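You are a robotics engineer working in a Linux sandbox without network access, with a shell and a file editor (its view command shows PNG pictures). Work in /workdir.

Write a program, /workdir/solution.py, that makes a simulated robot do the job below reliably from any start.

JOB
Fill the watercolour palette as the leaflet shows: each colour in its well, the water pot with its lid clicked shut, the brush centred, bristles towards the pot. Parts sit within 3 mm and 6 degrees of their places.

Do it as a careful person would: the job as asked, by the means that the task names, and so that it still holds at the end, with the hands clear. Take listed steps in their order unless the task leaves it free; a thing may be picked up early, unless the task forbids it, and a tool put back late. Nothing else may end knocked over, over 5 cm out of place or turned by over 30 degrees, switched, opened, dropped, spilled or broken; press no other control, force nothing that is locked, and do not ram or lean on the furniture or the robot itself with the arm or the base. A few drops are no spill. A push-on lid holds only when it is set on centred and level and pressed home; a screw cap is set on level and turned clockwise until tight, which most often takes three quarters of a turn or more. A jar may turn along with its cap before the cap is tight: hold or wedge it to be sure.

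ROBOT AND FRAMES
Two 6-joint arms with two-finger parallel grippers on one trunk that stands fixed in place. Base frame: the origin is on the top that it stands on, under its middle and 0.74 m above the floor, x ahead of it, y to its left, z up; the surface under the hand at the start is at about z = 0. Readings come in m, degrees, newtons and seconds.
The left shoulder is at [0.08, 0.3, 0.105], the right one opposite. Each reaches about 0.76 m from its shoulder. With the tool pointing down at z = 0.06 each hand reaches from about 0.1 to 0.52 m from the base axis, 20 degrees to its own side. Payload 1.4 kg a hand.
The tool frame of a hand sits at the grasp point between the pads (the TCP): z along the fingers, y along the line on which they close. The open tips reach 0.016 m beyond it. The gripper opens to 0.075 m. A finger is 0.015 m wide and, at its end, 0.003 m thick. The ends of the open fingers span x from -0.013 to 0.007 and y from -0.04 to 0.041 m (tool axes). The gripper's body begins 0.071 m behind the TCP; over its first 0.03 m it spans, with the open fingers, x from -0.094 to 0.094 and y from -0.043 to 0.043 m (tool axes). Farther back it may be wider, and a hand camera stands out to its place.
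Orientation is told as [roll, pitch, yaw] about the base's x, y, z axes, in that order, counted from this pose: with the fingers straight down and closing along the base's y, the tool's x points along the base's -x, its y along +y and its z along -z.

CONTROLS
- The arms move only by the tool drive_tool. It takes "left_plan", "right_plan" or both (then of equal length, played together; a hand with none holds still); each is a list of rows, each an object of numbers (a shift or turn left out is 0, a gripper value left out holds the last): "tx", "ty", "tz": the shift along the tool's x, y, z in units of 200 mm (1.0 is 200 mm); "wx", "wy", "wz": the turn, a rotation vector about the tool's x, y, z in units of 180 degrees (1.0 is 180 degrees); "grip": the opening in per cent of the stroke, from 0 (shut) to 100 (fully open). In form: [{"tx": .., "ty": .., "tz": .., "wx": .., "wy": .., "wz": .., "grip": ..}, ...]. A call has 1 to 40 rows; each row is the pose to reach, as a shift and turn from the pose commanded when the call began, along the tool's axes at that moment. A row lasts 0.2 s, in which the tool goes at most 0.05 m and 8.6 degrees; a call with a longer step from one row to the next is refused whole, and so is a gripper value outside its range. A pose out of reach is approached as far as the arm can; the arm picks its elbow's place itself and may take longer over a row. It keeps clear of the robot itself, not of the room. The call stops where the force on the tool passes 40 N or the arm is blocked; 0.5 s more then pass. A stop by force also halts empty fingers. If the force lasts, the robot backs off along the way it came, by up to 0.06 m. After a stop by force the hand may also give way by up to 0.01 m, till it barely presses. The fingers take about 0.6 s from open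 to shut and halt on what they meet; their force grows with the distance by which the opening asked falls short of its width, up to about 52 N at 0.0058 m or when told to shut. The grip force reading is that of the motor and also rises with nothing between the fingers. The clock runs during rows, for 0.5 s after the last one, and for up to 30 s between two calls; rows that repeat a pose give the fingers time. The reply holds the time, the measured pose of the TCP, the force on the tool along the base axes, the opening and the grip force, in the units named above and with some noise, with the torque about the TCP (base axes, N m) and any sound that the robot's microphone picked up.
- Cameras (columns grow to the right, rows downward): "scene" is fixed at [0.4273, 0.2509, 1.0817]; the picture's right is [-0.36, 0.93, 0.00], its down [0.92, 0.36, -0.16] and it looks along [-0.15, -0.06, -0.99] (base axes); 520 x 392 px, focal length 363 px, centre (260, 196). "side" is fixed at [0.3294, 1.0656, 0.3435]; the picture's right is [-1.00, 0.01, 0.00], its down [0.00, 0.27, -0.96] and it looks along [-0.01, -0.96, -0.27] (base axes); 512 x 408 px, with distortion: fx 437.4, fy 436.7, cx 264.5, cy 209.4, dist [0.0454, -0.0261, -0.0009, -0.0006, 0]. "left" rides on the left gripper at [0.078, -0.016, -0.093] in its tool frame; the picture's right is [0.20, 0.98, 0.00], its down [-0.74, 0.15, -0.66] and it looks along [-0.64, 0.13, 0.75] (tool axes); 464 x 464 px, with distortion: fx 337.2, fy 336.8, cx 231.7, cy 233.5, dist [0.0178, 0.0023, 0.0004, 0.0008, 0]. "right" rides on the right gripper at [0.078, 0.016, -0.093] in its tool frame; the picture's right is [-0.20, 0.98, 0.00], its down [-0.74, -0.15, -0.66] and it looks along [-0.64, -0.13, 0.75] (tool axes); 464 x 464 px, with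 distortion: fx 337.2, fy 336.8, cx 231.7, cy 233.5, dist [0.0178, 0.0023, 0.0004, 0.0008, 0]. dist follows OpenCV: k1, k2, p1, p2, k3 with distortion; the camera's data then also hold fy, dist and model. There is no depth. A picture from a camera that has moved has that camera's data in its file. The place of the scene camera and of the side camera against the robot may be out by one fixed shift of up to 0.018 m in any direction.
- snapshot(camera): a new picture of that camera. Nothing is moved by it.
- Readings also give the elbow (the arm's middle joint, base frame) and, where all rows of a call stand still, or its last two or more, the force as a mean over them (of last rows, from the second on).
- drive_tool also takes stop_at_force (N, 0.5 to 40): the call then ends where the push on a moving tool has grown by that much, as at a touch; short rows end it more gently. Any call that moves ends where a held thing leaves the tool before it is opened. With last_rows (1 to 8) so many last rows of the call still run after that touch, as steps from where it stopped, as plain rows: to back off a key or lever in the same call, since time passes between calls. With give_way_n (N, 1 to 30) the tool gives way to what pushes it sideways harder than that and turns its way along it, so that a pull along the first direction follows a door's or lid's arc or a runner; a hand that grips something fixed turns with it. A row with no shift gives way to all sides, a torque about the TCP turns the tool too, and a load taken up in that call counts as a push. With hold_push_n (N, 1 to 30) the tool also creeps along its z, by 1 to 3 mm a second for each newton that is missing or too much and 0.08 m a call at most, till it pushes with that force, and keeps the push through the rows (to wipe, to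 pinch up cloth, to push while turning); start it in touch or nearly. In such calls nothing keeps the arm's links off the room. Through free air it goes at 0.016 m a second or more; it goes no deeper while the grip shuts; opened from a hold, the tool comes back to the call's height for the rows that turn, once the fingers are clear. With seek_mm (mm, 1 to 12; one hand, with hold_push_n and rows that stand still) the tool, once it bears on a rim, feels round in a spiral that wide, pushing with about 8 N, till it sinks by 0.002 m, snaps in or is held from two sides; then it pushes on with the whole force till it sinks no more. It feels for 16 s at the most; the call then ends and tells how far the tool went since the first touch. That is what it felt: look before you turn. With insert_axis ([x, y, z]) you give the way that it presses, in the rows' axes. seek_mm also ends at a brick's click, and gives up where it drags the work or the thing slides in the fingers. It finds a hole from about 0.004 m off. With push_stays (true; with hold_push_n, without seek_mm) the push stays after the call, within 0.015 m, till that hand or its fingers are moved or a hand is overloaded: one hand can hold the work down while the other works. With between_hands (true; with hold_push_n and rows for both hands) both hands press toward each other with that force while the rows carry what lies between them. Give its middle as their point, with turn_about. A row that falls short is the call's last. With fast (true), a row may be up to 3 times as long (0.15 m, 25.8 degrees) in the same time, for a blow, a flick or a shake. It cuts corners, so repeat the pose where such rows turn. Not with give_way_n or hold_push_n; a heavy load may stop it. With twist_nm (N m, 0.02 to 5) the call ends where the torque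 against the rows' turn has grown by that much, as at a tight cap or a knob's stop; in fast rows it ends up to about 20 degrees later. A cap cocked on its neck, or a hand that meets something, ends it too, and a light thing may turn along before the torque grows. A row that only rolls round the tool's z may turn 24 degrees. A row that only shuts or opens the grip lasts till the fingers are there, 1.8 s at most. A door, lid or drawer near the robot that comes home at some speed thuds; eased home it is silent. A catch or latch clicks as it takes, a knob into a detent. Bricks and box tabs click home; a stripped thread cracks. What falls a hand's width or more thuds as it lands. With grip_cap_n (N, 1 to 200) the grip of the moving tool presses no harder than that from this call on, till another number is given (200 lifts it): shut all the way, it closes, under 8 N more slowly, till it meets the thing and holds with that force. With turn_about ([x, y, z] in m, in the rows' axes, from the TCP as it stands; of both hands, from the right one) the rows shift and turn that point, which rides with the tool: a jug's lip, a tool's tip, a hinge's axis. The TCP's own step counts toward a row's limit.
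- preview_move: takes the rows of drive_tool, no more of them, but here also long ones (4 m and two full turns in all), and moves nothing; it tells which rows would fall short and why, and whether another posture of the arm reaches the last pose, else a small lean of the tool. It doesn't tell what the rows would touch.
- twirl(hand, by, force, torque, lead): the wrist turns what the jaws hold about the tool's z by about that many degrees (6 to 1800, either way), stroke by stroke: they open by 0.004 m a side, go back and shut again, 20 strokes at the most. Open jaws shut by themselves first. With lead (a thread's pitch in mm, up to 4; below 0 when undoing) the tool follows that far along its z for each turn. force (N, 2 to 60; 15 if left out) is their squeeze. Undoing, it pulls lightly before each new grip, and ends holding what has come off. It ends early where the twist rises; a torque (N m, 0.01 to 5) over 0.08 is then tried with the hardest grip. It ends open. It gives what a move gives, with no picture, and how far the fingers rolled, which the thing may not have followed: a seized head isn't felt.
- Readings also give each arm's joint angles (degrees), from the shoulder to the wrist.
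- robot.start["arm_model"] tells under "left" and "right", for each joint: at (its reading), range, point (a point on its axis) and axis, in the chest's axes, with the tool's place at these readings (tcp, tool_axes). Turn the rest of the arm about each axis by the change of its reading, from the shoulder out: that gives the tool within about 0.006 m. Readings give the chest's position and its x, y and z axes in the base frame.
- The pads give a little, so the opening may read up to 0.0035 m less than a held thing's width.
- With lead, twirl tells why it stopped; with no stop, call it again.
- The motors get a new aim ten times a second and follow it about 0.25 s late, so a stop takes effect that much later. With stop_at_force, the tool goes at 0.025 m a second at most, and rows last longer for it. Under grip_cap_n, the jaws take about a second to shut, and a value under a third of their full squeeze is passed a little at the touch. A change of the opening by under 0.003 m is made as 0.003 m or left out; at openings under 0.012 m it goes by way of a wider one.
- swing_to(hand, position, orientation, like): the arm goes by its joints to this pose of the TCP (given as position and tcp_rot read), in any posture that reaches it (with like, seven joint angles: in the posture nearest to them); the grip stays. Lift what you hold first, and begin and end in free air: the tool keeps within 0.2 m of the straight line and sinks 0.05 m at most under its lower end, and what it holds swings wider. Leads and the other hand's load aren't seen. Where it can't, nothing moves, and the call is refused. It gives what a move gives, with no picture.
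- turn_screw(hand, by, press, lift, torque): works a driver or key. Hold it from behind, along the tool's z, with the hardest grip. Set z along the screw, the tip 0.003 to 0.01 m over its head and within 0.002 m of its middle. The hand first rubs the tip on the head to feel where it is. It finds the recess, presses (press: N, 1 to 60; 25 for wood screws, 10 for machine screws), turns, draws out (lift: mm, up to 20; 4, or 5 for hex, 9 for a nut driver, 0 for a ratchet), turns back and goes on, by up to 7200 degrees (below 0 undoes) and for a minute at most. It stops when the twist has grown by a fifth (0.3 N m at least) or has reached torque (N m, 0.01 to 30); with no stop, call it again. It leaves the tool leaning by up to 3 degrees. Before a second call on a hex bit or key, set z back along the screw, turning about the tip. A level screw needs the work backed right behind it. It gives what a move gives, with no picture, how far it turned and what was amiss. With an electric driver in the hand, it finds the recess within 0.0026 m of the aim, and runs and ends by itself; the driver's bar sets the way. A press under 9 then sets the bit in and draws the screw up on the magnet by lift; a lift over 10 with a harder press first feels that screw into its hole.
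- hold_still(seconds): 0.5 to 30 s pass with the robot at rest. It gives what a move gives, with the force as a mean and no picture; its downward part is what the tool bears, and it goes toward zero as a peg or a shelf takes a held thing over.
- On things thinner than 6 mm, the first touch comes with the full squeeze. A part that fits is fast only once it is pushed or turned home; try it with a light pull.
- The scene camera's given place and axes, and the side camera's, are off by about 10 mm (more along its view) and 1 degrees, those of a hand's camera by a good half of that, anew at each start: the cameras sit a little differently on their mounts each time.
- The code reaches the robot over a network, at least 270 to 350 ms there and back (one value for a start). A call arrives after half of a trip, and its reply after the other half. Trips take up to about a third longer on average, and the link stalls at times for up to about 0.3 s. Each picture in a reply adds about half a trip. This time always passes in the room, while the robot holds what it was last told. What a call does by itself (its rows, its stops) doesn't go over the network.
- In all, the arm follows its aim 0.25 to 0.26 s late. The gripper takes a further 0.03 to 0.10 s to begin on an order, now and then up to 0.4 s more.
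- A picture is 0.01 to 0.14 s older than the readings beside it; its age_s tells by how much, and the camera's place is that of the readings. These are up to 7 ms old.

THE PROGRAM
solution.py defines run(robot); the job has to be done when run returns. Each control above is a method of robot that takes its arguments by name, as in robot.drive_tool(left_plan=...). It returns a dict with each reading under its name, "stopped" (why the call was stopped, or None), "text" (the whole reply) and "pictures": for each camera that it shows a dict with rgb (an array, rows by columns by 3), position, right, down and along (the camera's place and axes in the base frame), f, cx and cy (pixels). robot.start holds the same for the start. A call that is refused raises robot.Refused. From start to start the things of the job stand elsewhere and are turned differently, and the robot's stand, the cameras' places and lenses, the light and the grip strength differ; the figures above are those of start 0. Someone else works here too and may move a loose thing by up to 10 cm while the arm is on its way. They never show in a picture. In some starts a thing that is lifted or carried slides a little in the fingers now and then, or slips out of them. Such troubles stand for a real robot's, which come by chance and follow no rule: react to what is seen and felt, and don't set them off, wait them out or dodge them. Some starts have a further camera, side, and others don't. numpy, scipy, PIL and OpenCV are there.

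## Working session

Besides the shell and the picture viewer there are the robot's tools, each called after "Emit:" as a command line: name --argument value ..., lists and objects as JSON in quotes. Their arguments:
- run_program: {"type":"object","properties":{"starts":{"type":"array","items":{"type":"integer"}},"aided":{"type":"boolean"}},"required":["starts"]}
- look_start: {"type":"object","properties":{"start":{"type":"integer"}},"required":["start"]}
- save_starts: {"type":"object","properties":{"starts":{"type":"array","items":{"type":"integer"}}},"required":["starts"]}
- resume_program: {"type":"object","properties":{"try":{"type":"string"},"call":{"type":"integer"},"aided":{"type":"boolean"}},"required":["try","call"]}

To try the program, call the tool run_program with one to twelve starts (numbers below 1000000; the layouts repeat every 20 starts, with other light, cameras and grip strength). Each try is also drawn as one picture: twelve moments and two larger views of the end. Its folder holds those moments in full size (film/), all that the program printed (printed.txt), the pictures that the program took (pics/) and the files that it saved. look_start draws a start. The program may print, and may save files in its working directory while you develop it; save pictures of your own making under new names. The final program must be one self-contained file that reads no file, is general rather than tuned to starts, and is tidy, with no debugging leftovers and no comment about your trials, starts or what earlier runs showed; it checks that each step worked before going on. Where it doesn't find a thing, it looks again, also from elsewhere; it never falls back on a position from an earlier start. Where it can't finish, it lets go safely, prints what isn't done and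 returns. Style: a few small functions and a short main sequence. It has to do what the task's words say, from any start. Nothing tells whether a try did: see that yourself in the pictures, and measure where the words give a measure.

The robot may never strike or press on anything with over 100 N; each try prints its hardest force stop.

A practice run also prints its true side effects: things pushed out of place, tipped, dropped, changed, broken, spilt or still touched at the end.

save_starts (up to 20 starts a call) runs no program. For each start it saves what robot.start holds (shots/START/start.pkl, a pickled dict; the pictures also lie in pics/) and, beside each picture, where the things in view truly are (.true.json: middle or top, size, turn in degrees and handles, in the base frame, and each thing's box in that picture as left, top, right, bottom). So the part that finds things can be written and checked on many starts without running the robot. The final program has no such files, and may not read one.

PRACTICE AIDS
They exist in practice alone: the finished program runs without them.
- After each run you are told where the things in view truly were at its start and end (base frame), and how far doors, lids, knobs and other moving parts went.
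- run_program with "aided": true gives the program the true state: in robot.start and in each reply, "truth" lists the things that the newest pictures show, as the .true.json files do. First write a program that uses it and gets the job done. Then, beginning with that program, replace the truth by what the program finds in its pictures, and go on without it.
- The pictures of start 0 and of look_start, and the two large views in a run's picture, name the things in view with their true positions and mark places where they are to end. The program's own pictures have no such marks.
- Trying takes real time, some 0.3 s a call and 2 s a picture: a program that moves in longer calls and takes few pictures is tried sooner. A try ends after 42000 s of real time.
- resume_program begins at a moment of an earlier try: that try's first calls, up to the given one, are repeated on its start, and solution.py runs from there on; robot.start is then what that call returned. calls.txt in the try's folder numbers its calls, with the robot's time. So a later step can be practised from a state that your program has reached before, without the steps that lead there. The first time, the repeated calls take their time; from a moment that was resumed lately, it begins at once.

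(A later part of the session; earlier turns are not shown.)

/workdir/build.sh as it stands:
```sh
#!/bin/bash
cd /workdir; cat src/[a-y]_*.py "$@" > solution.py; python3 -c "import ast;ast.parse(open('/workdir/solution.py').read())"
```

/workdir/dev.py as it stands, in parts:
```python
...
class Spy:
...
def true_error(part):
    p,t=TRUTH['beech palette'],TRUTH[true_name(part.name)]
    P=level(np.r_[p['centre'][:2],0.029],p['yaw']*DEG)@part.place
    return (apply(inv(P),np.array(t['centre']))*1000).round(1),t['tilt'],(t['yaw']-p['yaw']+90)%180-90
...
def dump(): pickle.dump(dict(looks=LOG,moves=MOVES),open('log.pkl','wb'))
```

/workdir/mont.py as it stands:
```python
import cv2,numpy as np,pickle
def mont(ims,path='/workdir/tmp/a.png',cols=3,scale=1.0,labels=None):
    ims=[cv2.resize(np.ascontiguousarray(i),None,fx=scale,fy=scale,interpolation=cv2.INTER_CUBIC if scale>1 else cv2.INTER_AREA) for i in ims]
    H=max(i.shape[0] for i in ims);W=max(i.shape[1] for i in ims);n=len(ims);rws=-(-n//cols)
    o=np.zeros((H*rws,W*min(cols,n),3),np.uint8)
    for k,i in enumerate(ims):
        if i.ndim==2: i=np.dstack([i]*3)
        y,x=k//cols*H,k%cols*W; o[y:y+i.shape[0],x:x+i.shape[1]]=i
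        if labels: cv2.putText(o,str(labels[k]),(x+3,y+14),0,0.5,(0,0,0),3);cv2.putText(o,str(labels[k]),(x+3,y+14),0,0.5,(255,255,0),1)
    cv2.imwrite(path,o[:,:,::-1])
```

```bash
cd /workdir && cat src/e_world.py src/f_clear.py src/g_calibrate.py src/h_bench.py
```

```text
# ---------------------------------------------------------------- the things on the table

def lying(step, turns, *tilts):
    """Attitudes with some tilts about a thing's x and y, each at all headings."""
    return [turn(yaw * DEG * Z) @ turn(np.r_[tilt, 0] * DEG) for tilt in tilts for yaw in range(0, turns, step)]


class Thing:
    """Something with an outline to find in pictures and convex hulls to keep clear of."""
    tone, hulls = 'white', ()

    def __init__(self, name, place=None, tint=None):
        self.name, self.place, self.tint, self.pose, self.done = name, place, tint, None, False

    def solids(self):
        return [] if self.pose is None else [Solid(apply(self.pose, hull)) for hull in self.hulls]

    def covers(self, point):
        """Whether a point lies on the thing as seen from above."""
        return any(solid.distance(np.r_[point[:2], solid.centre[2]]) < 6 * MM for solid in self.solids())

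    def fit(self, picture, spread, prior=None, **options):
        return picture.fit(self.outline, self.tone, self.pose if prior is None else prior, spread, **options)

    def search(self, picture, guesses, radius, spread, axes=AXES, tries=4):
        """The best fit from guesses that may be out by the radius, and its score."""
        found = picture.slide(self.outline, self.tone, guesses, radius)[:tries]
        fits = [self.fit(picture, spread, T, axes=axes, reaches=(5, 4, 3, 2, 2)) for _, T in found]
        return max(fits, key=lambda fit: fit[1], default=(guesses[0], 0.0))


class Board(Thing):
    tone, hulls = 'grey', [box((640, 270, 30), -15 * Z)]

    def outline(self, eye):
        return frame((0, 0, 0), 640, 270, (40, 20), -1, 0, 0.02)


class Leaflet(Thing):
    hulls = [np.array([(x, y, z) for x in (-215, 215) for y, z in ((-100, 0), (52, 268), (100, 268), (100, 0))]) * MM]

    def outline(self, eye):
        a, b, c, d = (-210, -96, 2), (210, -96, 2), (210, 57, 265), (-210, 57, 265)
        return np.vstack([edge(a, b, Y, 30), edge(d, c, -Y, 30), edge(a, d, X, 20), edge(b, c, -X, 20)])


class Palette(Thing):
    hulls = [box((250, 150, 20), -10 * Z)] + [box((8, 17, 17), (x, -56, 8.5)) for x in (-40, 20)]
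    rim = frame((0, 0, 0), 250, 150, (30, 18), -1, 0, 0.02)

    def __init__(self, parts):
        super().__init__('palette')
        self.parts = parts

    def outline(self, eye):
        return np.vstack([self.rim] + [part.mark() + np.r_[part.place[:3, 3], np.zeros(7)] for part in self.parts])


class Part(Thing):
    """A thing that belongs at a place in the palette's frame."""
    bite, twins, flips = 7 * MM, [np.eye(4)], [np.eye(4)]
    axis, slack, doubt = Z, 0, (10, 10, 4, 10, 10, 10)

    def mismatch(self, picture, T):
        """How unlike the part's colour the picture is at a pose, allowing for glare, shade and a colour cast."""
        tint, points = self.look_from(unit(apply(inv(T), picture.eye)))
        points = apply(T, points)[picture.shows(apply(T, points))]
        if len(points) < 4:
            return 2.0
        error, glare, shade = picture.colour(points) - tint, 0.35 * np.subtract(255, tint), 0.15 * np.array(tint)
        return np.sqrt(error @ np.linalg.solve(100 * AXES + np.outer(glare, glare) + np.outer(shade, shade), error))

    def look_from(self, side):
        """The colour that it shows to one side, and where."""
        return self.tint, self.face

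    def mark(self):
        """What shows of its place on the palette."""
        return np.zeros((0, 10))

    def holds(self):
        """Pairs of a closing direction and an upward one, in its own frame."""
        up = AXES[np.abs(self.pose[2, :3]).argmax()]
        return [(side * axis, up * np.sign(self.pose[2, :3] @ up)) for axis in AXES if not axis @ up for side in (-1, 1)]

    def extent(self, axis):
        return np.ptp(self.hulls[0] @ axis)

    def lands(self, up):
        """How far from upright it comes to rest when it is let go with that side up."""
        planes = self.shape.planes
        return np.arccos(-planes[np.argmax(planes[:, :3] @ up / planes[:, 3]), 2])

    def shape(self):
        return Solid(self.hulls[0])


class Pan(Part):
    hulls, twins, flips = [box(PAN_SIZE)], [np.eye(4), pose(turn(np.pi * Z))], [np.eye(4), pose(turn(np.pi * Y))]
    paint, well = frame((0, 0, 6.7), 21.3, 33.3, (6, 9)), frame(-Z, 25.2, 37.2, (4, 5))
    face = grid((-4, 0, 4), (-8, 0, 8), [7]) * MM
    rests = lying(15, 180, (0, 0)) + lying(20, 360, (20, 0), (0, 25), (90, 0), (0, 90))

    def outline(self, eye):
        painted = unit(eye)[2] > 0.2 and self.name != 'white pan'
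        return np.vstack([tub_outline(eye)] + [self.paint] * int(painted))

    def look_from(self, side):
        return (self.tint, self.face) if side[2] > 0.2 else (PAINTS['white'], self.face * [0.5, 0.5, 0])

    def mark(self):
        return self.paint[1::2] if self.done else self.well

    def ways_in(self):
        """Dip one corner into the well, draw it into the well's corner, and lay the pan level."""
        for sides in grid((-1, 1), (-1, 1), [0]):
            tilt, corner = np.cross(Z, sides * [7.5, 5, 0]) * DEG, (sides - Z) * PAN_SIZE / 2 * MM
            yield [shift((sides * aside + Z * up) * MM) @ about(corner, tilt * share)
                   for aside, up, share in ((-2.6, 11, 1), (-2.6, 2.5, 1), (5, 2.5, 1), (5, 1, 0.2), (1, 0.5, 0))]


class Round(Part):
    twins = [level((0, 0, 0), yaw * DEG) for yaw in range(0, 360, 15)]

    def holds(self):
        if abs(self.pose[2, 2]) < 0.7:
            up = unit(self.pose[2, :3] * [1, 1, 0])
            return [(side * np.cross(Z, up), up) for side in (-1, 1)]
        return [(across, Z * np.sign(self.pose[2, 2])) for across in ring(16)]


class Pot(Round):
    tone, hulls, bite = 'grey', [drum(22, -18, 18)], 15 * MM
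    face, rests = ring(8) * 12 * MM + 18 * MM * Z, [AXES] + lying(15, 360, (15, 0), (90, 0))

    def outline(self, eye):
        blur = max(0.5, 4 * norm(eye))
        return np.vstack(drum_outline(eye, 21.6 + blur, 17.9, 1) + [circle(17.9 * Z, 21.6 - blur, 36)] * int(eye[2] > 0))

    def mark(self):
        return super().mark() if self.done else circle(-8 * Z, 22.8, 24)

    def ways_in(self):
        for side in ring(4):
            tilt, edge_point = np.cross(Z, side) * 6 * DEG, (22 * side - 18 * Z) * MM
            yield [shift((side * aside + Z * up) * MM) @ about(edge_point, tilt * share)
                   for aside, up, share in ((-2.5, 15, 1), (-2.5, 6.5, 1), (5, 6.5, 1), (5, 3, 0.2), (1, 0, 0))]


class Lid(Round):
    tone, hulls, bite = 'grey', [drum(25, -6, 6)], 9 * MM
    face, rests = ring(8) * 15 * MM + 6 * MM * Z, [AXES] + lying(30, 360, (15, 0))

    def outline(self, eye):
        return np.vstack(drum_outline(eye, 25.1, 5.6, 0))

    def ways_in(self):
        for side in ring(4):
            tilt, edge_point = np.cross(Z, side) * 7 * DEG, (23 * side - 6 * Z) * MM
            yield [shift((side * aside + Z * up) * MM) @ about(edge_point, tilt * share)
                   for aside, up, share in ((3, 15, 1), (3, 6, 1), (-5, 6, 1), (-5, 3, 0), (-0.5, 0, 0))]


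class Brush(Part):
    tone, hulls, bite = 'red', [box((173, 11, 11))], 10 * MM
    face, rests = np.linspace(-55 * MM * X, 20 * MM * X, 9), lying(4, 360, (0, 0))
    axis, slack, doubt = X, 0.1, (10, 10, 4, 2, 2, 5)

    def outline(self, eye):
        handle = ((-86.7, -61.5, (3, 5.45), 6), (-61.5, 38.3, (5.45, 5.45), 18))
        sides = [side for a, b, radii, count in handle for side in limb(a * X, b * X, radii, eye, count)]
        return np.vstack(sides + [band(-86.7, 3, eye, X, 1), band(38.3, 5.3, eye, -X, 1), band(58.5, 5, eye, X, 0)])

    def holds(self):
        return [(side * Y, Z) for side in (-1, 1)]

    def ways_in(self):
        yield [shift(up * MM * Z) for up in (17, 0)]


def all_parts():
    """The parts in the order of the leaflet's steps, each with its place."""
    pans = [Pan(f'{colour} pan', shift((well + Z) * MM), PAINTS[colour]) for colour, well in zip(PAINTS, WELLS)]
    return pans + [Pot('water pot', shift((POT_WELL + 8 * Z) * MM), (175, 173, 169)),
                   Lid('lid', shift((POT_WELL + 23 * Z) * MM), (108, 176, 169)),
                   Brush('brush', shift(np.array([1.4, -56, 10.5]) * MM), (200, 100, 85))]


# ---------------------------------------------------------------- keeping clear of them

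def wire(corners, gap):
    """The corners, and points along all lines between them."""
    points = np.vstack([np.linspace(a, b, int(norm(a - b) / gap) + 2) for a, b in itertools.combinations(corners, 2)])
    return np.vstack([corners, points[np.unique((points / (0.6 * gap)).round(), axis=0, return_index=True)[1]]])


ARM_BASE = np.array([0.06, 0.3, 0])
FIXTURES = [Solid(box((4000, 4000, 100), -50 * Z)), Solid(drum(58, 0, 110)), Solid(drum(32, 0, 800)),
            Solid(drum(52, 0, 170) + ARM_BASE)]
FLOOR = Solid(box((4000, 4000, 60)))
BALL = unit(grid(*[(-1, 0, 1)] * 3))
FINGER_POINTS = np.vstack([wire(np.array(piece) * MM, gap * MM) for piece, gap in zip(FINGER_PIECES, (6, 16))])
BODY_POINTS = np.vstack([wire(box((108, 110, 26), (-42, 0, -78)), 30 * MM), drum(34, -190, -130) - 44 * MM * X,
                         np.linspace([-0.01, 0, -0.11], CAMERA, 8)])


def clearance(arm, T, opening, solids, load=np.zeros((0, 3))):
    """The least gap between the hand, with the points that it carries, and the solids."""
    finger = FINGER_POINTS + Y * opening / 2
    camera = arm.mount[:3, 3] + 19 * MM * BALL + 5 * MM * unit(CAMERA)
    wrist = apply(T @ inv(arm.chain.tool), arm.chain.wrist)
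    motor = wrist + 0.055 * unit(np.cross(np.cross(Z, wrist - ARM_BASE), -T[:3, 2])) + 0.045 * BALL
    points = np.vstack([apply(T, np.vstack([finger, finger * [1, -1, 1], BODY_POINTS, camera, load])), motor])
    return min(solid.distance(points).min() for solid in solids if norm(solid.centre - T[:3, 3]) < solid.radius + 0.3)


def outward(p):
    return unit((p - ARM_BASE) * [1, 1, 0])


def stance(p, lean, roll):
    """The tool's axes over a place: leaned away from the arm's base, then rolled."""
    return turn(heading(outward(p)) * Z) @ turn(-lean * DEG * Y) @ DOWN @ turn(roll * DEG * Z)


def exits(arm, T):
    """Postures above a pose, drawn in or leaned only as far as need be."""
    out, found = outward(T[:3, 3]), []
    for height in (0.02, 0.045, 0.08, 0.13):
        options = sorted(grid((0, 15, 30, 50, 80, -20), (0, 7, 15, 30)), key=lambda c: abs(c[0]) + 2 * c[1])
        poses = (shift(height * Z - back * MM * out) @ about(T[:3, 3], lean * DEG * np.cross(out, Z)) @ T for back, lean in options)
        found += [arm.joints(above) for above in itertools.islice(filter(arm.reaches, poses), 1)]
    return found


def route(arm, goal, opening, solids, load):
    """The shortest of some chains of postures that lead to a pose clear of the solids."""
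    start, first, last = arm.tool, arm.angles, arm.joints(goal)
    ends = [(T[:3, 3], clearance(arm, T, opening, solids, load) - 2 * MM) for T in (start, goal)]

    @functools.cache
    def free(a, b):
        for q in np.linspace(a, b, int(np.abs(np.subtract(b, a)).max() / (3 * DEG)) + 3)[1:]:
            T = arm.true_pose(q)
            need = min([20 * MM] + [gap + 0.25 * max(norm(T[:3, 3] - p) - 0.01, 0) for p, gap in ends])
            if clearance(arm, T, opening, solids, load) < need:
                return False
        return True

    hubs = [[np.r_[first[0] * a + last[0] * (1 - a), np.radians([0, 100, 65, 90]), first[5] * b + last[5] * (1 - b)]]
            for a, b in grid((0, 0.5, 1), (0, 0.5, 1))]
    hubs += [[np.r_[0, hubs[0][0][1:5], q[5]] for q in (first, last)]]
    ups, downs = ([[]] + [[q] for q in exits(arm, T)] for T in (start, goal))
    paths = [[first] + up + hub + down + [last] for up in ups for hub in [[]] + hubs for down in downs]
    for path in sorted(paths, key=lambda path: norm(np.diff(path, axis=0) * [1, 1, 1, 0.5, 0.5, 0.2], axis=1).sum()):
        if all(free(tuple(a), tuple(b)) for a, b in zip(path, path[1:])):
            return path[1:]
    raise Trouble('there is no clear way for the arm')


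def viewpoints(arm, target, solids, distance, roll=0, lean=0):
    """Poses from which the hand's camera looks steeply at a place, past the fingertips; the best come first."""
    options = []
    for leaning, rolling, farther, raise_by in grid(range(-10, 50, 10), range(-100, 101, 25), (0, 0.03, 0.07), (14, 0)):
        R = stance(target, leaning, rolling)
        ray = R @ arm.mount[:3, :3] @ turn(raise_by * DEG * X) @ Z
        T = pose(R, target - (distance + farther) * ray - R @ arm.mount[:3, 3])
        cost = 60 * (1 + ray[2]) + 150 * farther + abs(rolling - roll) / 6 + abs(leaning - lean) / 6 - raise_by / 5
        options.append((cost, T))
    for _, T in sorted(options, key=lambda option: option[0]):
        if arm.reaches(T) and clearance(arm, T, STROKE, solids) > 25 * MM:
            yield T


# ---------------------------------------------------------------- calibration

def find_mount(arm, picture):
    """Where the hand's camera sits against the fingers, from their outline in its picture."""
    fingers = Thing('fingers')
    fingers.tone, fingers.outline = 'grey', lambda eye: finger_outline(arm.opening)
    picture.pose, picture.hand = pose(arm.told_mount[:3, :3], CAMERA), []
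    guesses = [shift(depth * MM * picture.pose[:3, 2] + across * MM * picture.pose[:3, 0])
               for depth in range(-21, 22, 3) for across in (-8, 0, 8)]
    T, score = fingers.search(picture, guesses, 0.02, (8, 8, 8, 0.4, 0.4, 0.4))
    return inv(T) @ picture.pose, score


def fit_arm(arm, views, palette):
    """Joint offsets and camera mount that make all views agree on a level palette; gives its pose."""
    mount = arm.mount

    def misfit(x):
        arm.offsets, arm.mount = x[:6], mount @ nudge(x[6:12])
        lying = level(np.r_[palette[:2, 3], PALETTE_TOP] + x[12:15], heading(palette[:, 0]) + x[15])
        return lying, np.array([between(arm.true_pose(q), lying @ inv(seen) @ inv(arm.mount)) for q, seen in views])

    spread = np.r_[np.array([0.2, 1.5, 1.5, 2, 2, 3]) * DEG, [0.5 * MM] * 3, [0.3 * DEG] * 3, 0.1, 0.1, 1.5 * MM, 1]
    noise = np.repeat([0.7 * MM, 0.2 * DEG], 3)
    best = least_squares(lambda x: np.r_[(misfit(x)[1] / noise).ravel(), x / spread], np.zeros(16), x_scale=spread, loss='soft_l1')
    lying, errors = misfit(best.x)
    return lying, np.median(norm(errors[:, :3], axis=1))


# ---------------------------------------------------------------- the arm among the things

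class Bench:
    """The arm, where the things are believed to be, and what the hand holds."""

    def __init__(self, robot):
        self.robot, self.arm, self.parts = robot, Arm(robot), all_parts()
        self.palette, self.board, self.leaflet = Palette(self.parts), Board('board'), Leaflet('leaflet')
        self.clutter, self.tried, self.held, self.grasp, self.correction = [], [], None, None, np.eye(4)

    def solids(self, *apart):
        things = [self.palette, self.board, self.leaflet] + self.parts
        return FIXTURES + self.clutter + [solid for thing in things if thing not in apart for solid in thing.solids()]

    def set_palette(self, T):
        self.palette.pose = T
        for part in self.parts:
            if part.done:
                part.pose = T @ part.place

    def travel(self, goal, opening=None):
        """Go to a pose in free air, round everything that is known."""
        load = apply(self.grasp, wire(self.held.hulls[0], 12 * MM)) if self.held else np.zeros((0, 3))
        path = route(self.arm, goal, max(self.arm.opening, opening or 0), self.solids(self.held) + [FLOOR], load)
        self.arm.play(self.arm.spaced(path, 0.03) + path[-1:], opening)
        if norm(between(self.arm.aim, self.arm.read)[:3]) > 9 * MM:
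            self.arm.give_up('it did not get where it was sent')

    def view(self, target, distance, roll=0, lean=0, opening=STROKE):
        """Take a picture of a place from above."""
        for T in itertools.islice(viewpoints(self.arm, target, self.solids() + [FLOOR], distance, roll, lean), 0, 25, 5):
            try:
                self.travel(T, opening)
                return self.arm.look()
            except Trouble:
                continue
        raise Trouble('there is no place to look from')

    def spot(self, thing, picture, spread, turns=(), axes=AXES):
        """A thing's pose in a picture, sought where it was and then shifted and turned; and the score."""
        picture.blockers = self.solids(thing, self.board)[len(FIXTURES):]
        near = thing.fit(picture, spread, axes=axes)
        if near[1] > 0.7:
            return near
        guesses = [thing.pose] + [about(thing.pose[:3, 3], axes @ vector * DEG) @ thing.pose for vector in turns]
        far, score = thing.search(picture, guesses, 0.015, spread, axes)
        return (far, score) if score > near[1] + 0.04 else near

    def check_palette(self, picture):
        T, score = self.spot(self.palette, picture, (4, 4, 2, 0.5, 0.5, 1))
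        if score < 0.5:
            raise Trouble('the palette is not where it was')
        self.set_palette(T)

    def check_loose(self, part, picture, spread):
        T, score = self.spot(part, picture, spread, np.vstack([12 * ring(8), 24 * ring(8), [10 * Z, -10 * Z]]))
        part.pose = T if score > 0.45 else None
        if part.pose is None:
            raise Trouble(f'the {part.name} is not where it was')

    def feel_grip(self):
        """Forget a part that is no longer between the fingers."""
        if self.held and abs(self.arm.opening + MM - self.held.extent(self.grasp[1, :3])) > 4 * MM:
            self.held.pose, self.held = None, None
        return self.held is not None

    def check_held(self, part, picture):
        """Find how the part sits between the fingers."""
        if not self.feel_grip():
            raise Trouble(f'the {part.name} is not between the fingers')
        tool = self.arm.tool
        part.pose = tool @ self.grasp
        T, score = self.spot(part, picture, (2, 0.4, 2, 1, 6, 1), np.outer(range(-45, 46, 10), Y), tool[:3, :3])
        if score > 0.4:
            part.pose, self.grasp = T, inv(tool) @ T
```

```bash
cd /workdir && cat src/i_survey.py src/j_plan.py
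```

```text
# ---------------------------------------------------------------- finding the large things

PLAN = np.dstack(np.meshgrid(np.arange(0, 0.9, 0.002), np.arange(-0.4, 0.8, 0.002), [0.015], indexing='ij'))
ASIDE = np.array([[0.17, 0.62, 0.14], [0.05, 0.6, 0.2]])


def headings(p, step, turns=360):
    return [level(p, yaw * DEG) for yaw in range(0, turns, step)]


def levelled(T, height):
    return level(np.r_[T[:2, 3], height], heading(T[:, 0]))


def mounds(picture):
    """Corners of hulls round the large yellow things that lie about, such as a rag."""
    red, green, blue = np.moveaxis(picture.sample(picture.pixels(PLAN)), -1, 0)
    yellow = (green - blue - np.maximum(red - green, 0) > 32) & picture.shows(PLAN.reshape(-1, 3)).reshape(red.shape)
    count, labels = cv2.connectedComponents(cv2.morphologyEx(yellow.astype(np.uint8), cv2.MORPH_OPEN, np.ones((15, 15))))
    patches = [PLAN[labels == label] * [1, 1, 0] for label in range(1, count)]
    rims = [points[ConvexHull(points[:, :2]).vertices] for points in patches]
    return [np.vstack([rim, 0.6 * rim + 0.4 * rim.mean(0) + 0.05 * Z]) for rim in rims]


def overview(bench):
    """Move the arm aside and find the large things in the fixed camera's picture, which is returned."""
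    for place in ASIDE:
        bench.travel(pose(stance(place, 0, 0), place))
        scene = Picture(bench.robot.snapshot(camera='scene')['pictures']['scene'])
        scene.pose = bench.correction @ scene.pose
        guesses = headings((0.35, 0.15, PALETTE_TOP), 3)
        T, score = bench.palette.search(scene, guesses, 0.25, (30, 30, 25, 1, 1, 2), tries=12)
        print('palette', score)
        if score > 0.4:
            bench.set_palette(levelled(T, PALETTE_TOP))
            scene.pose = bench.palette.pose @ inv(T) @ scene.pose
            furnish(bench, scene)
            return scene
    raise Trouble('the palette is not in sight')


def furnish(bench, scene):
    """Place the board, the leaflet and any clutter."""
    for thing, height, away in ((bench.board, BOARD_TOP, 0), (bench.leaflet, 0, 0.25)):
        guesses = [T @ shift(away * Y) for T in headings(np.r_[bench.palette.pose[:2, 3], height], 2)]
        T, score = thing.search(scene, guesses, 0.15, (20, 20, 3, 0.3, 0.3, 2), tries=12)
        thing.pose = levelled(T, height) if score > 0.35 else None
        print(thing.name, score)
    scene.blockers = bench.leaflet.solids() + [Solid(apply(bench.palette.pose, box((270, 170, 40))))]
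    bench.clutter = [Solid(corners) for corners in mounds(scene)]
    scene.blockers = bench.leaflet.solids() + FIXTURES[1:]


def calibrate(bench):
    """Look at the palette from several sides to learn where the hand truly is."""
    arm, palette, views = bench.arm, bench.palette, []
    if bench.leaflet.pose is not None:
        bench.clutter.append(Solid(apply(bench.leaflet.pose, np.vstack([corner + 0.025 * BALL for corner in Leaflet.hulls[0]]))))
    for aside, roll, lean, distance in ((0, 0, 0, 0.24), (50, -75, 0, 0.18), (50, 50, 20, 0.2), (-40, 100, 10, 0.18),
                                        (-40, -25, 30, 0.18), (0, -100, 10, 0.22), (-20, 25, -10, 0.18)):
        middle = palette.pose[:3, 3]
        picture = bench.view(middle + aside * MM * outward(middle), distance, roll, lean)
        guesses = [shift(up * Z) @ about(middle, yaw * DEG * Z) @ palette.pose for yaw in range(-6, 7, 2) for up in (-0.01, 0, 0.01)]
        T, score = palette.search(picture, guesses, 0.05, (20, 20, 20, 4, 4, 4))
        print('calibration view', score)
        if score > 0.5:
            views.append((arm.angles, inv(picture.pose) @ T))
            palette.pose = levelled(T, PALETTE_TOP)
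    if len(views) < 4:
        raise Trouble('the hand does not see the palette well enough')
    palette.pose, error = fit_arm(arm, views, palette.pose)
    print('offsets', np.degrees(arm.offsets), error)


def get_ready(bench):
    arm = bench.arm
    arm.mount, _ = find_mount(arm, Picture(bench.robot.start['pictures']['left']))
    bench.robot.swing_to(hand='right', position=[0.28, -0.4, 0.14], orientation=[0, -5, -25])
    arm.swing(shift(0.03 * Z) @ arm.tool)
    overview(bench)
    seen = bench.palette.pose
    calibrate(bench)
    bench.correction = bench.palette.pose @ inv(seen)


# ---------------------------------------------------------------- finding the parts

def blobs(picture, least):
    """Places within reach that have edges on all sides as seen from above, the plainest first."""
    plan = cv2.GaussianBlur(picture.sample(picture.pixels(PLAN)), (0, 0), 0.8)
    slope, walls = np.stack(np.gradient(plan, axis=(0, 1)), -1), []
    for x, y, _ in ring(12):
        wall = np.maximum(norm(slope @ [x, y], axis=2) - 0.6 * norm(slope @ [y, -x], axis=2), 0)
        walls.append(np.max([np.roll(wall, (round(r * x), round(r * y)), (0, 1)) for r in range(2, 14)], 0))
    enclosed = cv2.GaussianBlur(np.exp(np.log1p(walls).mean(0)), (0, 0), 3)
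    peaks = (enclosed == cv2.dilate(enclosed, np.ones((15, 15)))) & (enclosed > least)
    points = PLAN[peaks][np.argsort(-enclosed[peaks])]
    return [p for p in points[picture.shows(points)] if 0.09 < norm(p - ARM_BASE) < 0.69]


def ground(bench, eye, point):
    """The place on the palette, the board or the table where a thing lies that is seen through a point."""
    for top, thing in ((PALETTE_TOP, bench.palette), (BOARD_TOP, bench.board), (MM, None)):
        foot = eye + (point - eye) * (top + 0.01 - eye[2]) / (point[2] - eye[2]) - 0.01 * Z
        if thing is None or any(solid.distance(foot - 5 * MM * Z) < 0 for solid in thing.solids()):
            return foot


def sightings(bench, picture, scene, points, wanted):
    """What the things at some points of a picture could be: a part, its pose and a cost for each guess."""
    found = []
    for probe, weight in PROBES:
        parts = [part for part in wanted if type(part) is type(probe)]
        for point in points[:1 if isinstance(probe, Brush) else None] * bool(parts):
            foot = ground(bench, picture.eye, point)
            guesses = [pose(R, foot + Z * probe.extent(R[2]) / 2) for R in probe.rests]
            T, score = probe.search(picture, guesses, 0.6 * probe.extent(Y) + probe.slack, probe.doubt, tries=3)
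            score *= weight * min(0.2 + picture.shows(apply(T, picture.trace(probe.outline, T)[0][:, :3])).mean(), 1)
            for part, flip in itertools.product(parts * int(score > 0.5), probe.flips):
                cost = 15 * (0.8 - score) + 10 * norm(T[:3, 3] - picture.eye) + 4 * np.sqrt(abs(1 - (T @ flip)[2, 2]))
                found.append((part, T @ flip, cost + part.mismatch(picture, T @ flip) + part.mismatch(scene, T @ flip)))
    return found


def match(found, wanted):
    """The cheapest way to take one sighting for each part, no two of them at the same place."""
    places, best = [], {}
    for part, T, cost in sorted(found, key=lambda sighting: sighting[2]):
        if all(norm(T[:3, 3] - p) > 0.02 for p in places):
            places.append(T[:3, 3])
        best.setdefault((part, np.argmin([norm(T[:3, 3] - p) for p in places])), (cost, T))
    costs = [[min(best.get((part, i), [UNLIKE])[0], UNLIKE) for i in range(len(places))] for part in wanted]
    pairs = zip(*linear_sum_assignment(costs))
    return {wanted[row]: best[wanted[row], i] for row, i in pairs if costs[row][i] < UNLIKE}


def take_stock(bench):
    """Find the parts that are not where they were thought to be.

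    The fixed camera tells where to look, and the hand's camera what lies there.
    """
    scene = overview(bench)
    hints = blobs(scene, 10)
    known = [part for part in bench.parts if part.done or part is bench.held or any(part.covers(p) for p in hints)]
    wanted = [part for part in bench.parts if part not in known]
    everywhere = sorted(TABLE[scene.shows(TABLE)], key=lambda p: norm(p - bench.palette.pose[:3, 3]))
    found, matches = [], {}
    for points, roll, limit in ((hints[:30], 0, 8), (hints[:30], 70, 10.5), (everywhere[:120], -40, UNLIKE)):
        while True:
            sure = known + [part for part, (cost, _) in matches.items() if cost < limit]
            points = [p for p in points if not any(part.covers(p) for part in sure)]
            if not points or len(sure) == len(bench.parts):
                break
            target = points.pop(0)
            try:
                picture = bench.view(target, 0.17, roll)
            except Trouble:
                continue
            picture.blockers = scene.blockers
            near = [p for p in [target] + blobs(picture, 14) if norm(p - picture.eye) < 0.3]
            found += [(part, T, cost) for part, T, cost in sightings(bench, picture, scene, near, wanted)
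                      if all(norm(T[:3, 3] - other.pose[:3, 3]) > 0.011 for other in known)]
            matches = match(found, wanted)
            for part in wanted:
                part.pose = matches[part][1] if part in matches else None
            points = [p for p in points if norm(p - picture.eye) > 0.23 or not picture.shows(p + 0.03 * ring(4)).all()]
    print('stock', {part.name: round(float(cost), 1) for part, (cost, _) in matches.items()})


TABLE = np.array([p for p in grid(np.arange(0.03, 0.75, 0.05), np.arange(-0.3, 0.75, 0.05), [0.015]) if 0.1 < norm(p - ARM_BASE) < 0.67])
PROBES = [(Pan('white pan'), 0.88), (Pan('pan'), 1), (Pot('pot'), 1), (Lid('lid'), 1), (Brush('brush'), 1)]
UNLIKE = 13


# ---------------------------------------------------------------- planning grasps
# A grasp is the part's pose in the tool's frame.

TIP = np.array([0.5, 0, 16]) * MM
DETOUR = 25
ASKEW = np.array([0 * X, 10 * X, -10 * X, 10 * Z, -10 * Z, 20 * X, -20 * X])


def backed(T, distance):
    """A pose of the tool drawn back between upward and its own axis."""
    return shift(distance * unit(Z - T[:3, 2])) @ T


def strain(arm, poses, opening, solids):
    """A cost for poses of the tool that are near the joints' limits or near the solids; inf if they fail."""
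    if not all(arm.reaches(T) for T in poses):
        return np.inf
    gap = min(clearance(arm, T, opening, solids) for T in poses)
    roll = max(abs(arm.joints(T)[5]) for T in poses)
    return np.inf if gap < -2 * MM else max(5 - gap / MM, 0) ** 2 / 2 + (roll / (80 * DEG)) ** 2


def cheapest(options, extra, best=(np.inf, None)):
    """The least sum of an option's own cost and its extra one, which is reckoned only where it can matter."""
    for cost, option in sorted(options, key=lambda item: item[0]):
        if cost >= best[0]:
            break
        best = min(best, (cost + extra(option), option), key=lambda item: item[0])
    return best


def best_way_in(bench, part, grasp):
    """The cost of the easiest way into the part's place, and its poses along it in the palette's frame."""
    solids, opening = bench.solids(part), part.extent(grasp[1, :3]) + 7 * MM

    def tool(T):
        return bench.palette.pose @ T @ inv(grasp)

    paths = [[part.place @ step @ twin for step in way] for twin in part.twins for way in part.ways_in()]
    return cheapest([(10 * (1 + tool(path[0])[2, 2]), path) for path in paths],
                    lambda path: strain(bench.arm, [backed(tool(path[0]), 0.035), tool(path[0]), tool(path[-1])], opening, solids))


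def free_places(bench, part):
    """The roomiest places on the board within easy reach."""
    solids = bench.solids(bench.board)[1:]
    places = apply(bench.board.pose, grid(np.arange(-280, 281, 20), np.arange(-100, 101, 20), [0]) * MM)
    room = np.min([solid.distance(places + 8 * MM * Z) for solid in solids], 0)
    return places[np.argsort(0.2 * np.abs(norm(places - ARM_BASE, axis=1) - 0.35) - np.minimum(room, 0.07))[:24:6]]


def best_way_down(bench, part, grasp):
    """The cost of setting the part down so that it lies more as it should, and its pose there."""
    solids, goal, options = bench.solids(part), bench.palette.pose @ part.place, []
    places, outline = free_places(bench, part), wire(part.hulls[0], 12 * MM)
    for yaw, lean in grid(range(0, 360, 20), range(-40, 41, 10)):
        R, *near = (turn(yaw * DEG * Z) @ DOWN @ turn((lean + more) * DEG * Y) @ grasp[:3, :3] for more in (0, -12, 12))
        off = min(norm(turn_vector(R.T @ goal[:3, :3] @ twin[:3, :3])) for twin in part.twins[:2])
        drop = part.extent(R[2]) / 2
        cost = DETOUR + abs(lean) / 5 + 12 * max(part.lands(other[2]) for other in near) + 5 * off + 300 * drop
        options += [(cost, pose(R, place + drop * Z)) for place in places]

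    def trouble(T):
        points, tool = apply(T, outline), T @ inv(grasp)
        on_board = np.abs(apply(inv(bench.board.pose), points)[:, :2] / [0.315, 0.13]).max() < 1
        if not on_board or min(solid.distance(points).min() for solid in bench.solids(part, bench.board)[1:]) < 0.015:
            return np.inf
        return strain(bench.arm, [backed(tool, 0.035), tool], part.extent(grasp[1, :3]) + 8 * MM, solids)

    return cheapest(options, trouble)


def ways_to_take(bench, part):
    """Costs and ways to take the part where it lies: the grasp to aim at, the one it gives, and the opening."""
    solids, options = bench.solids(part), []
    for (across, up), lean in itertools.product(part.holds(), range(-70, 71, 5)):
        tip = shift((part.extent(up) / 2 - part.bite + 6 * MM * abs(np.sin(lean * DEG))) * up)
        square = tip @ pose(np.c_[np.cross(up, across), across, -up] @ turn(lean * DEG * Y))
        grasp, variants = inv(square @ shift(-TIP)), []
        for askew, spare in itertools.product(ASKEW, (14, 9)):
            aim = inv(square @ pose(turn(askew * DEG)) @ shift(-TIP))
            failed = sum(norm(turn_vector(R.T @ (part.pose @ inv(aim))[:3, :3])) < 25 * DEG for R in bench.tried)
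            variants.append((abs(lean) / 5 + norm(askew) / 1.5 + (14 - spare) / 2 + 6 * failed,
                             (aim, grasp, part.extent(across) + (spare + norm(askew) / 4) * MM)))
        options.append(cheapest(variants, lambda way: strain(
            bench.arm, [backed(part.pose @ inv(way[0]), back) for back in (0.03, 0.01, 0)], way[2], solids)))
    return options


def choose_grasp(bench, part):
    options = ways_to_take(bench, part)
    best = cheapest(options, lambda way: best_way_in(bench, part, way[1])[0])
    if best[0] > DETOUR + 10:
        best = cheapest(options, lambda way: best_way_down(bench, part, way[1])[0], best)
    if best[1] is None:
        raise Trouble(f'there is no way to take the {part.name}')
    return best
```

```bash
cd /workdir && cat src/k_handle.py dev.py; cat x7.py; cat v.py; cat lib.py
```

```text
# ---------------------------------------------------------------- handling the parts

GRIP_FORCE = 15


def take(bench, part):
    """Close in on a part by sight, grip it and lift it."""
    arm = bench.arm
    cost, (aim, grasp, opening) = choose_grasp(bench, part)
    print('take', part.name, round(cost, 1))
    bench.tried.append((part.pose @ inv(aim))[:3, :3])
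    bench.travel(backed(part.pose @ inv(aim), 0.03), opening)
    for distance in (0.008, 0, 0, None):
        bench.check_loose(part, arm.look(), (3, 3, 2, 4, 4, 4))
        goal = part.pose @ inv(aim)
        if distance is None or norm(goal[:3, 3] - arm.tool[:3, 3]) < 1.5 * MM:
            break
        arm.settle(backed(goal, distance))
    arm.grip(0, GRIP_FORCE)
    seen = inv(arm.tool) @ part.pose
    squared = turn(np.cross(seen[:3, :3] @ grasp[1, :3], Y)) @ seen[:3, :3]
    bench.held, bench.grasp, arm.heard = part, pose(squared, seen[:3, 3] * [1, 0, 1]), ''
    arm.glide([backed(arm.tool, 0.02)], 8 * MM)
    bench.check_held(part, arm.look())


def let_go(bench):
    arm = bench.arm
    arm.grip(arm.opening + 8 * MM)
    bench.held.pose, bench.held = arm.tool @ bench.grasp, None
    arm.glide([backed(arm.tool, 0.012), backed(arm.tool, 0.03)], 6 * MM)


def insert(bench, part, path):
    """Carry the held part over its place, line it up by sight and lead it in."""
    arm = bench.arm

    def tool_at(T):
        return bench.palette.pose @ T @ inv(bench.grasp)

    bench.travel(backed(tool_at(path[0]), 0.03))
    for _ in range(4):
        picture = arm.look()
        bench.check_held(part, picture)
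        bench.check_palette(picture)
        if norm(between(path[0], inv(bench.palette.pose) @ part.pose)[:3]) < 1.3 * MM:
            break
        arm.settle(tool_at(path[0]))
    arm.glide([tool_at(T) for T in path[1:]], 1.5 * MM)
    let_go(bench)


def set_down(bench, part):
    """Put the held part on a free place, to be taken anew."""
    _, T = best_way_down(bench, part, bench.grasp)
    if T is None:
        raise Trouble(f'there is no place to set the {part.name} down')
    bench.travel(backed(T @ inv(bench.grasp), 0.03))
    bench.check_held(part, bench.arm.look())
    bench.arm.glide([shift(height * MM * Z) @ T @ inv(bench.grasp) for height in (8, -1)], 3 * MM)
    let_go(bench)
    part.pose = None


def is_home(bench, part, picture=None):
    """Whether the part is seen to sit in its place."""
    home = part.pose = bench.palette.pose @ part.place @ min(part.twins, key=lambda twin: norm(between(bench.palette.pose @ part.place @ twin, part.pose)))
    if picture is None or picture.shows(apply(home, part.hulls[0])).mean() < 0.7:
        picture = bench.view(home[:3, 3], 0.13 + part.extent(X) / 3)
    bench.check_palette(picture)
    home = part.pose = bench.palette.pose @ part.place @ pose((inv(bench.palette.pose @ part.place) @ home)[:3, :3])
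    bench.check_loose(part, picture, (2, 2, 1.5, 4, 4, 3))
    print('home?', part.name, (between(home, part.pose) / np.repeat([MM, DEG], 3)).round(1))
    return norm(part.pose[:3, 3] - home[:3, 3]) < 2.5 * MM and part.axis @ between_axes(home, part.pose) @ part.axis > np.cos(5 * DEG)


def between_axes(A, B):
    return A[:3, :3].T @ B[:3, :3]


def press_home(bench, lid):
    """Press on the middle of the lid with the shut fingers, ever harder, until it is heard to snap."""
    arm, top = bench.arm, apply(lid.pose, 6 * MM * Z)
    stances = [(abs(lean - 8) / 5, pose(stance(top, lean, roll), top) @ shift(-TIP)) for lean, roll in grid((0, 8, 16), range(-90, 91, 30))]
    _, T = cheapest(stances, lambda T: strain(arm, [backed(T, 0.03), T], 0, bench.solids(lid)))
    if T is None:
        raise Trouble('the lid cannot be reached')
    bench.travel(backed(T, 0.03), 0)
    bench.check_loose(lid, arm.look(), (3, 3, 1.5, 3, 3, 3))
    T = shift(apply(lid.pose, 6 * MM * Z) - top) @ T
    arm.settle(backed(T, 4 * MM))
    for force in range(8, 45, 5):
        arm.lean_on(T, TIP, force)
        print('press', force, arm.reply['left_ft_force'], arm.heard)
        if 'snap' in arm.heard or arm.reply['left_ft_force'][2] > 31:
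            break
    arm.lean_on(T, TIP, 0)
    arm.glide([backed(T, 0.03)], 6 * MM)
    return 'snap' in arm.heard


def attempt(bench, part):
    """Take a part and put it in its place, or down where it is easier to take; tells whether it is in place."""
    if part.pose is None:
        raise Trouble(f'the {part.name} was not found')
    if not bench.held:
        take(bench, part)
    cost, path = best_way_in(bench, part, bench.grasp)
    print('way in', round(cost, 1))
    if cost > DETOUR + 10:
        set_down(bench, part)
        return False
    insert(bench, part, path)
    if not is_home(bench, part, bench.arm.look()):
        return False
    return not isinstance(part, Lid) or press_home(bench, part)


def fit_in(bench, part):
    """Keep at a part until it is in its place, looking round anew whenever something has gone wrong."""
    bench.tried, unsure = [], False
    for _ in range(7):
        try:
            if unsure or part.pose is None:
                bench.feel_grip()
                take_stock(bench)
            part.done, unsure = attempt(bench, part), False
        except (Trouble, bench.robot.Refused) as trouble:
            print(f'{part.name}: {trouble}')
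            unsure = True
        if part.done:
            return
    if bench.feel_grip():
        set_down(bench, part)


def run(robot):
    bench = Bench(robot)
    try:
        get_ready(bench)
        for part in bench.parts:
            fit_in(bench, part)
        bench.travel(pose(stance(ASIDE[0], 0, 0), ASIDE[0]))
    except (Trouble, robot.Refused) as trouble:
        print(f'Stopped: {trouble}')
    missing = [part.name for part in bench.parts if not part.done]
    print(f'Not done: {", ".join(missing)}' if missing else 'The palette is filled.')


# ================= development only
import pickle, time
LOG=[]; TRUTH={}
def mmdeg(v): return (v*np.repeat([1000,57.296],3)).round(1)
np.set_printoptions(precision=1,suppress=True,linewidth=170)
_look=Arm.look
def look(arm):
    p=_look(arm)
    p.entry=dict(tag=sys._getframe(1).f_code.co_name,q=arm.angles,jpg=cv2.imencode('.png',p.raw)[1],pose=p.pose,focal=p.focal,centre=p.centre,distortion=p.distortion,opening=arm.opening,tool=arm.tool,fits=[],t=arm.reply['t'],truth=dict(TRUTH))
    LOG.append(p.entry); return p
Arm.look=look
import sys
_init=Picture.__init__
def init(self,data): _init(self,data); self.raw=data['rgb']
Picture.__init__=init
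_spot=Bench.spot
def spot(bench,thing,picture,*a,**k):
    before=thing.pose; T,sc=_spot(bench,thing,picture,*a,**k)
    if hasattr(picture,'entry'):
        rows,at,n=picture.trace(thing.outline,T); picture.entry['fits'].append(dict(name=thing.name,T=T,score=sc,px=at[picture.shows(apply(T,rows[:,:3]))],before=before))
    if VERBOSE: print(f'   #{len(LOG)-1} {sys._getframe(1).f_code.co_name} {thing.name} {sc:.2f}',mmdeg(between(before,T)) if before is not None else '', 'in palette' if thing.place is not None and norm(between(bench.palette.pose@thing.place,T)[:3])<0.03 else '',(between(bench.palette.pose@thing.place,T)[:3]*1000) if thing.place is not None and norm(between(bench.palette.pose@thing.place,T)[:3])<0.03 else '')
    return T,sc
Bench.spot=spot
VERBOSE=True
class Spy:
    def __init__(s,robot): s._r=robot; s.start=robot.start; s.Refused=robot.Refused; s.note(robot.start)
    def note(s,r):
        for t in r.get('truth') or []: TRUTH[t['name']]=t
    def __getattr__(s,name):
        f=getattr(s._r,name)
        def g(**k):
            r=f(**k); s.note(r)
            if r.get('stopped'): print('   STOPPED',name,r['stopped'])
            snd=[l for l in r['text'].split('\n') if 'sound' in l.lower() or 'heard' in l.lower()]
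            if snd: print('   SOUND',snd)
            return r
        return g
def true_name(n): return {'water pot':'steel water pot','lid':'teal pot lid','brush':'wash brush'}.get(n,n.replace(' pan',' watercolour pan'))
def true_error(part):
    p,t=TRUTH['beech palette'],TRUTH[true_name(part.name)]
    P=level(np.r_[p['centre'][:2],0.029],p['yaw']*DEG)@part.place
    return (apply(inv(P),np.array(t['centre']))*1000).round(1),t['tilt'],(t['yaw']-p['yaw']+90)%180-90
MOVES=[]
_play=Arm.play
def play(arm,postures,*a,**k):
    q0=arm.angles; a0=arm.chain.inverse(arm.aim); ok=_play(arm,postures,*a,**k)
    MOVES.append(dict(tag=sys._getframe(1).f_code.co_name,q0=q0,a0=a0,postures=np.array(postures),q1=arm.angles,f=arm.reply['left_ft_force'],look=len(LOG))); return ok
Arm.play=play
def dump(): pickle.dump(dict(looks=LOG,moves=MOVES),open('log.pkl','wb'))
def run(robot):
    b=Bench(Spy(robot))
    try:
        get_ready(b); print('palette',b.palette.pose[:3,3]*1000,'clutter',[s.centre*1000 for s in b.clutter])
        n=0
        for p in sweep(b,b.palette.pose[:3,3],0.45): n+=1
        print(n,'views',b.arm.reply['t'],time.process_time())
    except Trouble as e: print('TROUBLE',e)
    finally:
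        dump(); pickle.dump(dict(palette=b.palette.pose,board=b.board.pose,leaflet=b.leaflet.pose,clutter=[(c.planes,c.centre,c.radius) for c in b.clutter],offsets=b.arm.offsets,mount=b.arm.mount),open('world.pkl','wb'))
import sys,glob,pickle,cv2,numpy as np
from mont import mont
def load(run): return pickle.load(open(glob.glob(f'/workdir/runs/{run}/log.pkl')[0],'rb'))
def show(run,idx,cols=4,scale=0.8,crop=None):
    L=load(run); L=L['looks'] if isinstance(L,dict) else L; ims=[];lab=[]
    for i in idx:
        l=L[i]; im=cv2.imdecode(l['jpg'],1); k=max(scale,1); im=cv2.resize(im,None,fx=k,fy=k,interpolation=cv2.INTER_CUBIC)
        for f,col in zip(l['fits'],[(0,255,0),(0,0,255),(255,0,255),(0,255,255)]*30):
            for u in (f['px']+0.5)*k-0.5: cv2.circle(im,tuple((u*16).round().astype(int)),13,col,-1,cv2.LINE_AA,4)
        if crop: im=im[int(crop[1]*k):int(crop[3]*k),int(crop[0]*k):int(crop[2]*k)]
        ims.append(im); lab.append(f"{i} {l['tag']} "+' '.join(f"{f['name'][:4]} {f['score']:.2f}" for f in l['fits'][:3]))
    mont(ims,cols=cols,labels=lab,scale=min(scale,1))
if __name__=='__main__':
    a=sys.argv; idx=eval('np.r_['+a[2]+']'); show(a[1],idx,int(a[3]) if len(a)>3 else 4,float(a[4]) if len(a)>4 else 0.8,eval(a[5]) if len(a)>5 else None)
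import glob,pickle,sys,time
from truthlib import *
from mont import mont
for f in sorted(glob.glob('/workdir/src/[a-y]_*.py')): exec(compile(open(f).read(),f,'exec'))
np.set_printoptions(precision=2,suppress=True,linewidth=170)
class FakeRobot:
    def __init__(s,n): s.start=start(n)
def overlay(pic,items,crop=None,scale=2):
    im=cv2.resize(np.clip(pic.rgb,0,255).astype(np.uint8),None,fx=scale,fy=scale,interpolation=cv2.INTER_CUBIC)
    for outline,T,col in items:
        rows,at,n=pic.trace(outline,T); seen=pic.shows(apply(T,rows[:,:3]))
        for u in (at[seen]+0.5)*scale-0.5: cv2.circle(im,tuple((u*16).round().astype(int)),14,col,-1,cv2.LINE_AA,4)
    if crop is not None:
        c,h=crop; c=(np.clip(pic.pixels(c),h,np.array(pic.rgb.shape[1::-1])-h)*scale).astype(int); h=int(h*scale); im=im[c[1]-h:c[1]+h,c[0]-h:c[0]+h]
    return im
def pic_of(l):
    p=Picture.__new__(Picture); p.rgb=l['rgb'].astype(np.float32); p.focal=l['focal']; p.centre=l['centre']; p.distortion=np.array(l['distortion']); p.pose=l['pose']
    p.blockers=[]; p.hand=[Solid(apply(l['tool'],h)) for h in hand_hulls(l['opening'])]; return p
def mmdeg(v): return v*np.repeat([1000,57.296],3)
from v import load
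def pic(l):
    d=dict(l); d['rgb']=cv2.GaussianBlur(cv2.imdecode(l['jpg'],1).astype(np.float32),(0,0),0.7); return pic_of(d)
PARTS={p.name:p for p in all_parts()}
```

```bash
cd /workdir && cat > x8.py <<'EOF'
import builtins, traceback
LINES=[]
def print(*a):
    s=' '.join(str(x) for x in a); LINES.append(s)
_run,_fit_in=run,fit_in
BENCH=[]
def fit_in(bench, part):
    BENCH[:]=[bench]
    _fit_in(bench, part)
    try: e=true_error(part)
    except KeyError: e=''
    print('==', part.name, part.done, 't', bench.arm.reply['t'], 'cpu', round(time.process_time()), e)
def run(robot):
    try: _run(Spy(robot))
    except Exception: print(traceback.format_exc())
    finally:
        dump(); open('log.txt','w').write('\n'.join(LINES)+'\n')
        builtins.print('\n'.join([l for l in LINES if not l.startswith(('   ','==','take','way in','home?','press','calib','palette','board','leaflet','offsets','stock'))][-12:]))
EOF
./build.sh dev.py x8.py && wc solution.py
```

```text
 1372  8492 65476 solution.py
```

Emit:
run_program --starts '[1]' --aided true

```text
start 1: the program ran to its end; ended at 1073 s after 454 calls; force stops 0; side effects: none; picture: runs/014_start1/film.png
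truly, at the start (base frame, m): beech palette middle [0.393, 0.166, 0.028], turned -135.0 degrees; white watercolour pan middle [0.227, 0.028, 0.016], turned 139.0 degrees; yellow watercolour pan middle [0.604, 0.285, 0.016], turned 119.0 degrees; orange watercolour pan middle [0.185, -0.042, 0.016], turned -156.0 degrees; red watercolour pan middle [0.624, 0.357, 0.016], turned -60.0 degrees; pink watercolour pan middle [0.523, 0.454, 0.016], turned 114.0 degrees; purple watercolour pan middle [0.089, 0.169, 0.007], turned 45.0 degrees; blue watercolour pan middle [0.392, 0.393, 0.014], turned -3.0 degrees; green watercolour pan middle [0.119, 0.007, 0.016], turned -69.0 degrees; brown watercolour pan middle [0.587, 0.391, 0.016], turned 147.0 degrees; black watercolour pan middle [0.473, 0.1, 0.016], turned 94.0 degrees; steel water pot middle [0.304, -0.039, 0.027], turned -120.0 degrees; wash brush middle [0.307, 0.251, 0.022], turned -135.0 degrees; teal pot lid middle [0.263, -0.1, 0.015], turned -137.0 degrees; watercolour board middle [0.379, 0.18, 0.009], turned -135.0 degrees; watercolour palette leaflet middle [0.56, -0.009, 0.133], turned -134.0 degrees
truly, at the end (base frame, m): beech palette middle [0.393, 0.166, 0.028], turned -135.0 degrees; white watercolour pan middle [0.494, 0.202, 0.03], turned -135.0 degrees; yellow watercolour pan middle [0.468, 0.176, 0.03], turned 44.0 degrees; orange watercolour pan middle [0.442, 0.151, 0.03], turned -136.0 degrees; red watercolour pan middle [0.416, 0.126, 0.03], turned -135.0 degrees; pink watercolour pan middle [0.391, 0.1, 0.03], turned 45.0 degrees; purple watercolour pan middle [0.454, 0.242, 0.03], turned 45.0 degrees; blue watercolour pan middle [0.428, 0.217, 0.03], turned 45.0 degrees; green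 watercolour pan middle [0.402, 0.191, 0.03], turned 45.0 degrees; brown watercolour pan middle [0.377, 0.165, 0.03], turned 44.0 degrees; black watercolour pan middle [0.352, 0.141, 0.03], turned 45.0 degrees; steel water pot middle [0.341, 0.087, 0.037], turned -102.0 degrees; wash brush middle [0.353, 0.205, 0.04], turned -135.0 degrees; teal pot lid middle [0.346, 0.091, 0.058], turned -159.0 degrees
lid: the arm was stopped: it did not get where it was sent
lid: the lid is not where it was
lid: it found no way there; nothing moved
lid: the arm was stopped: it did not get where it was sent
lid: it found no way there; nothing moved
lid: the arm was stopped: it did not get where it was sent
Not done: lid
```

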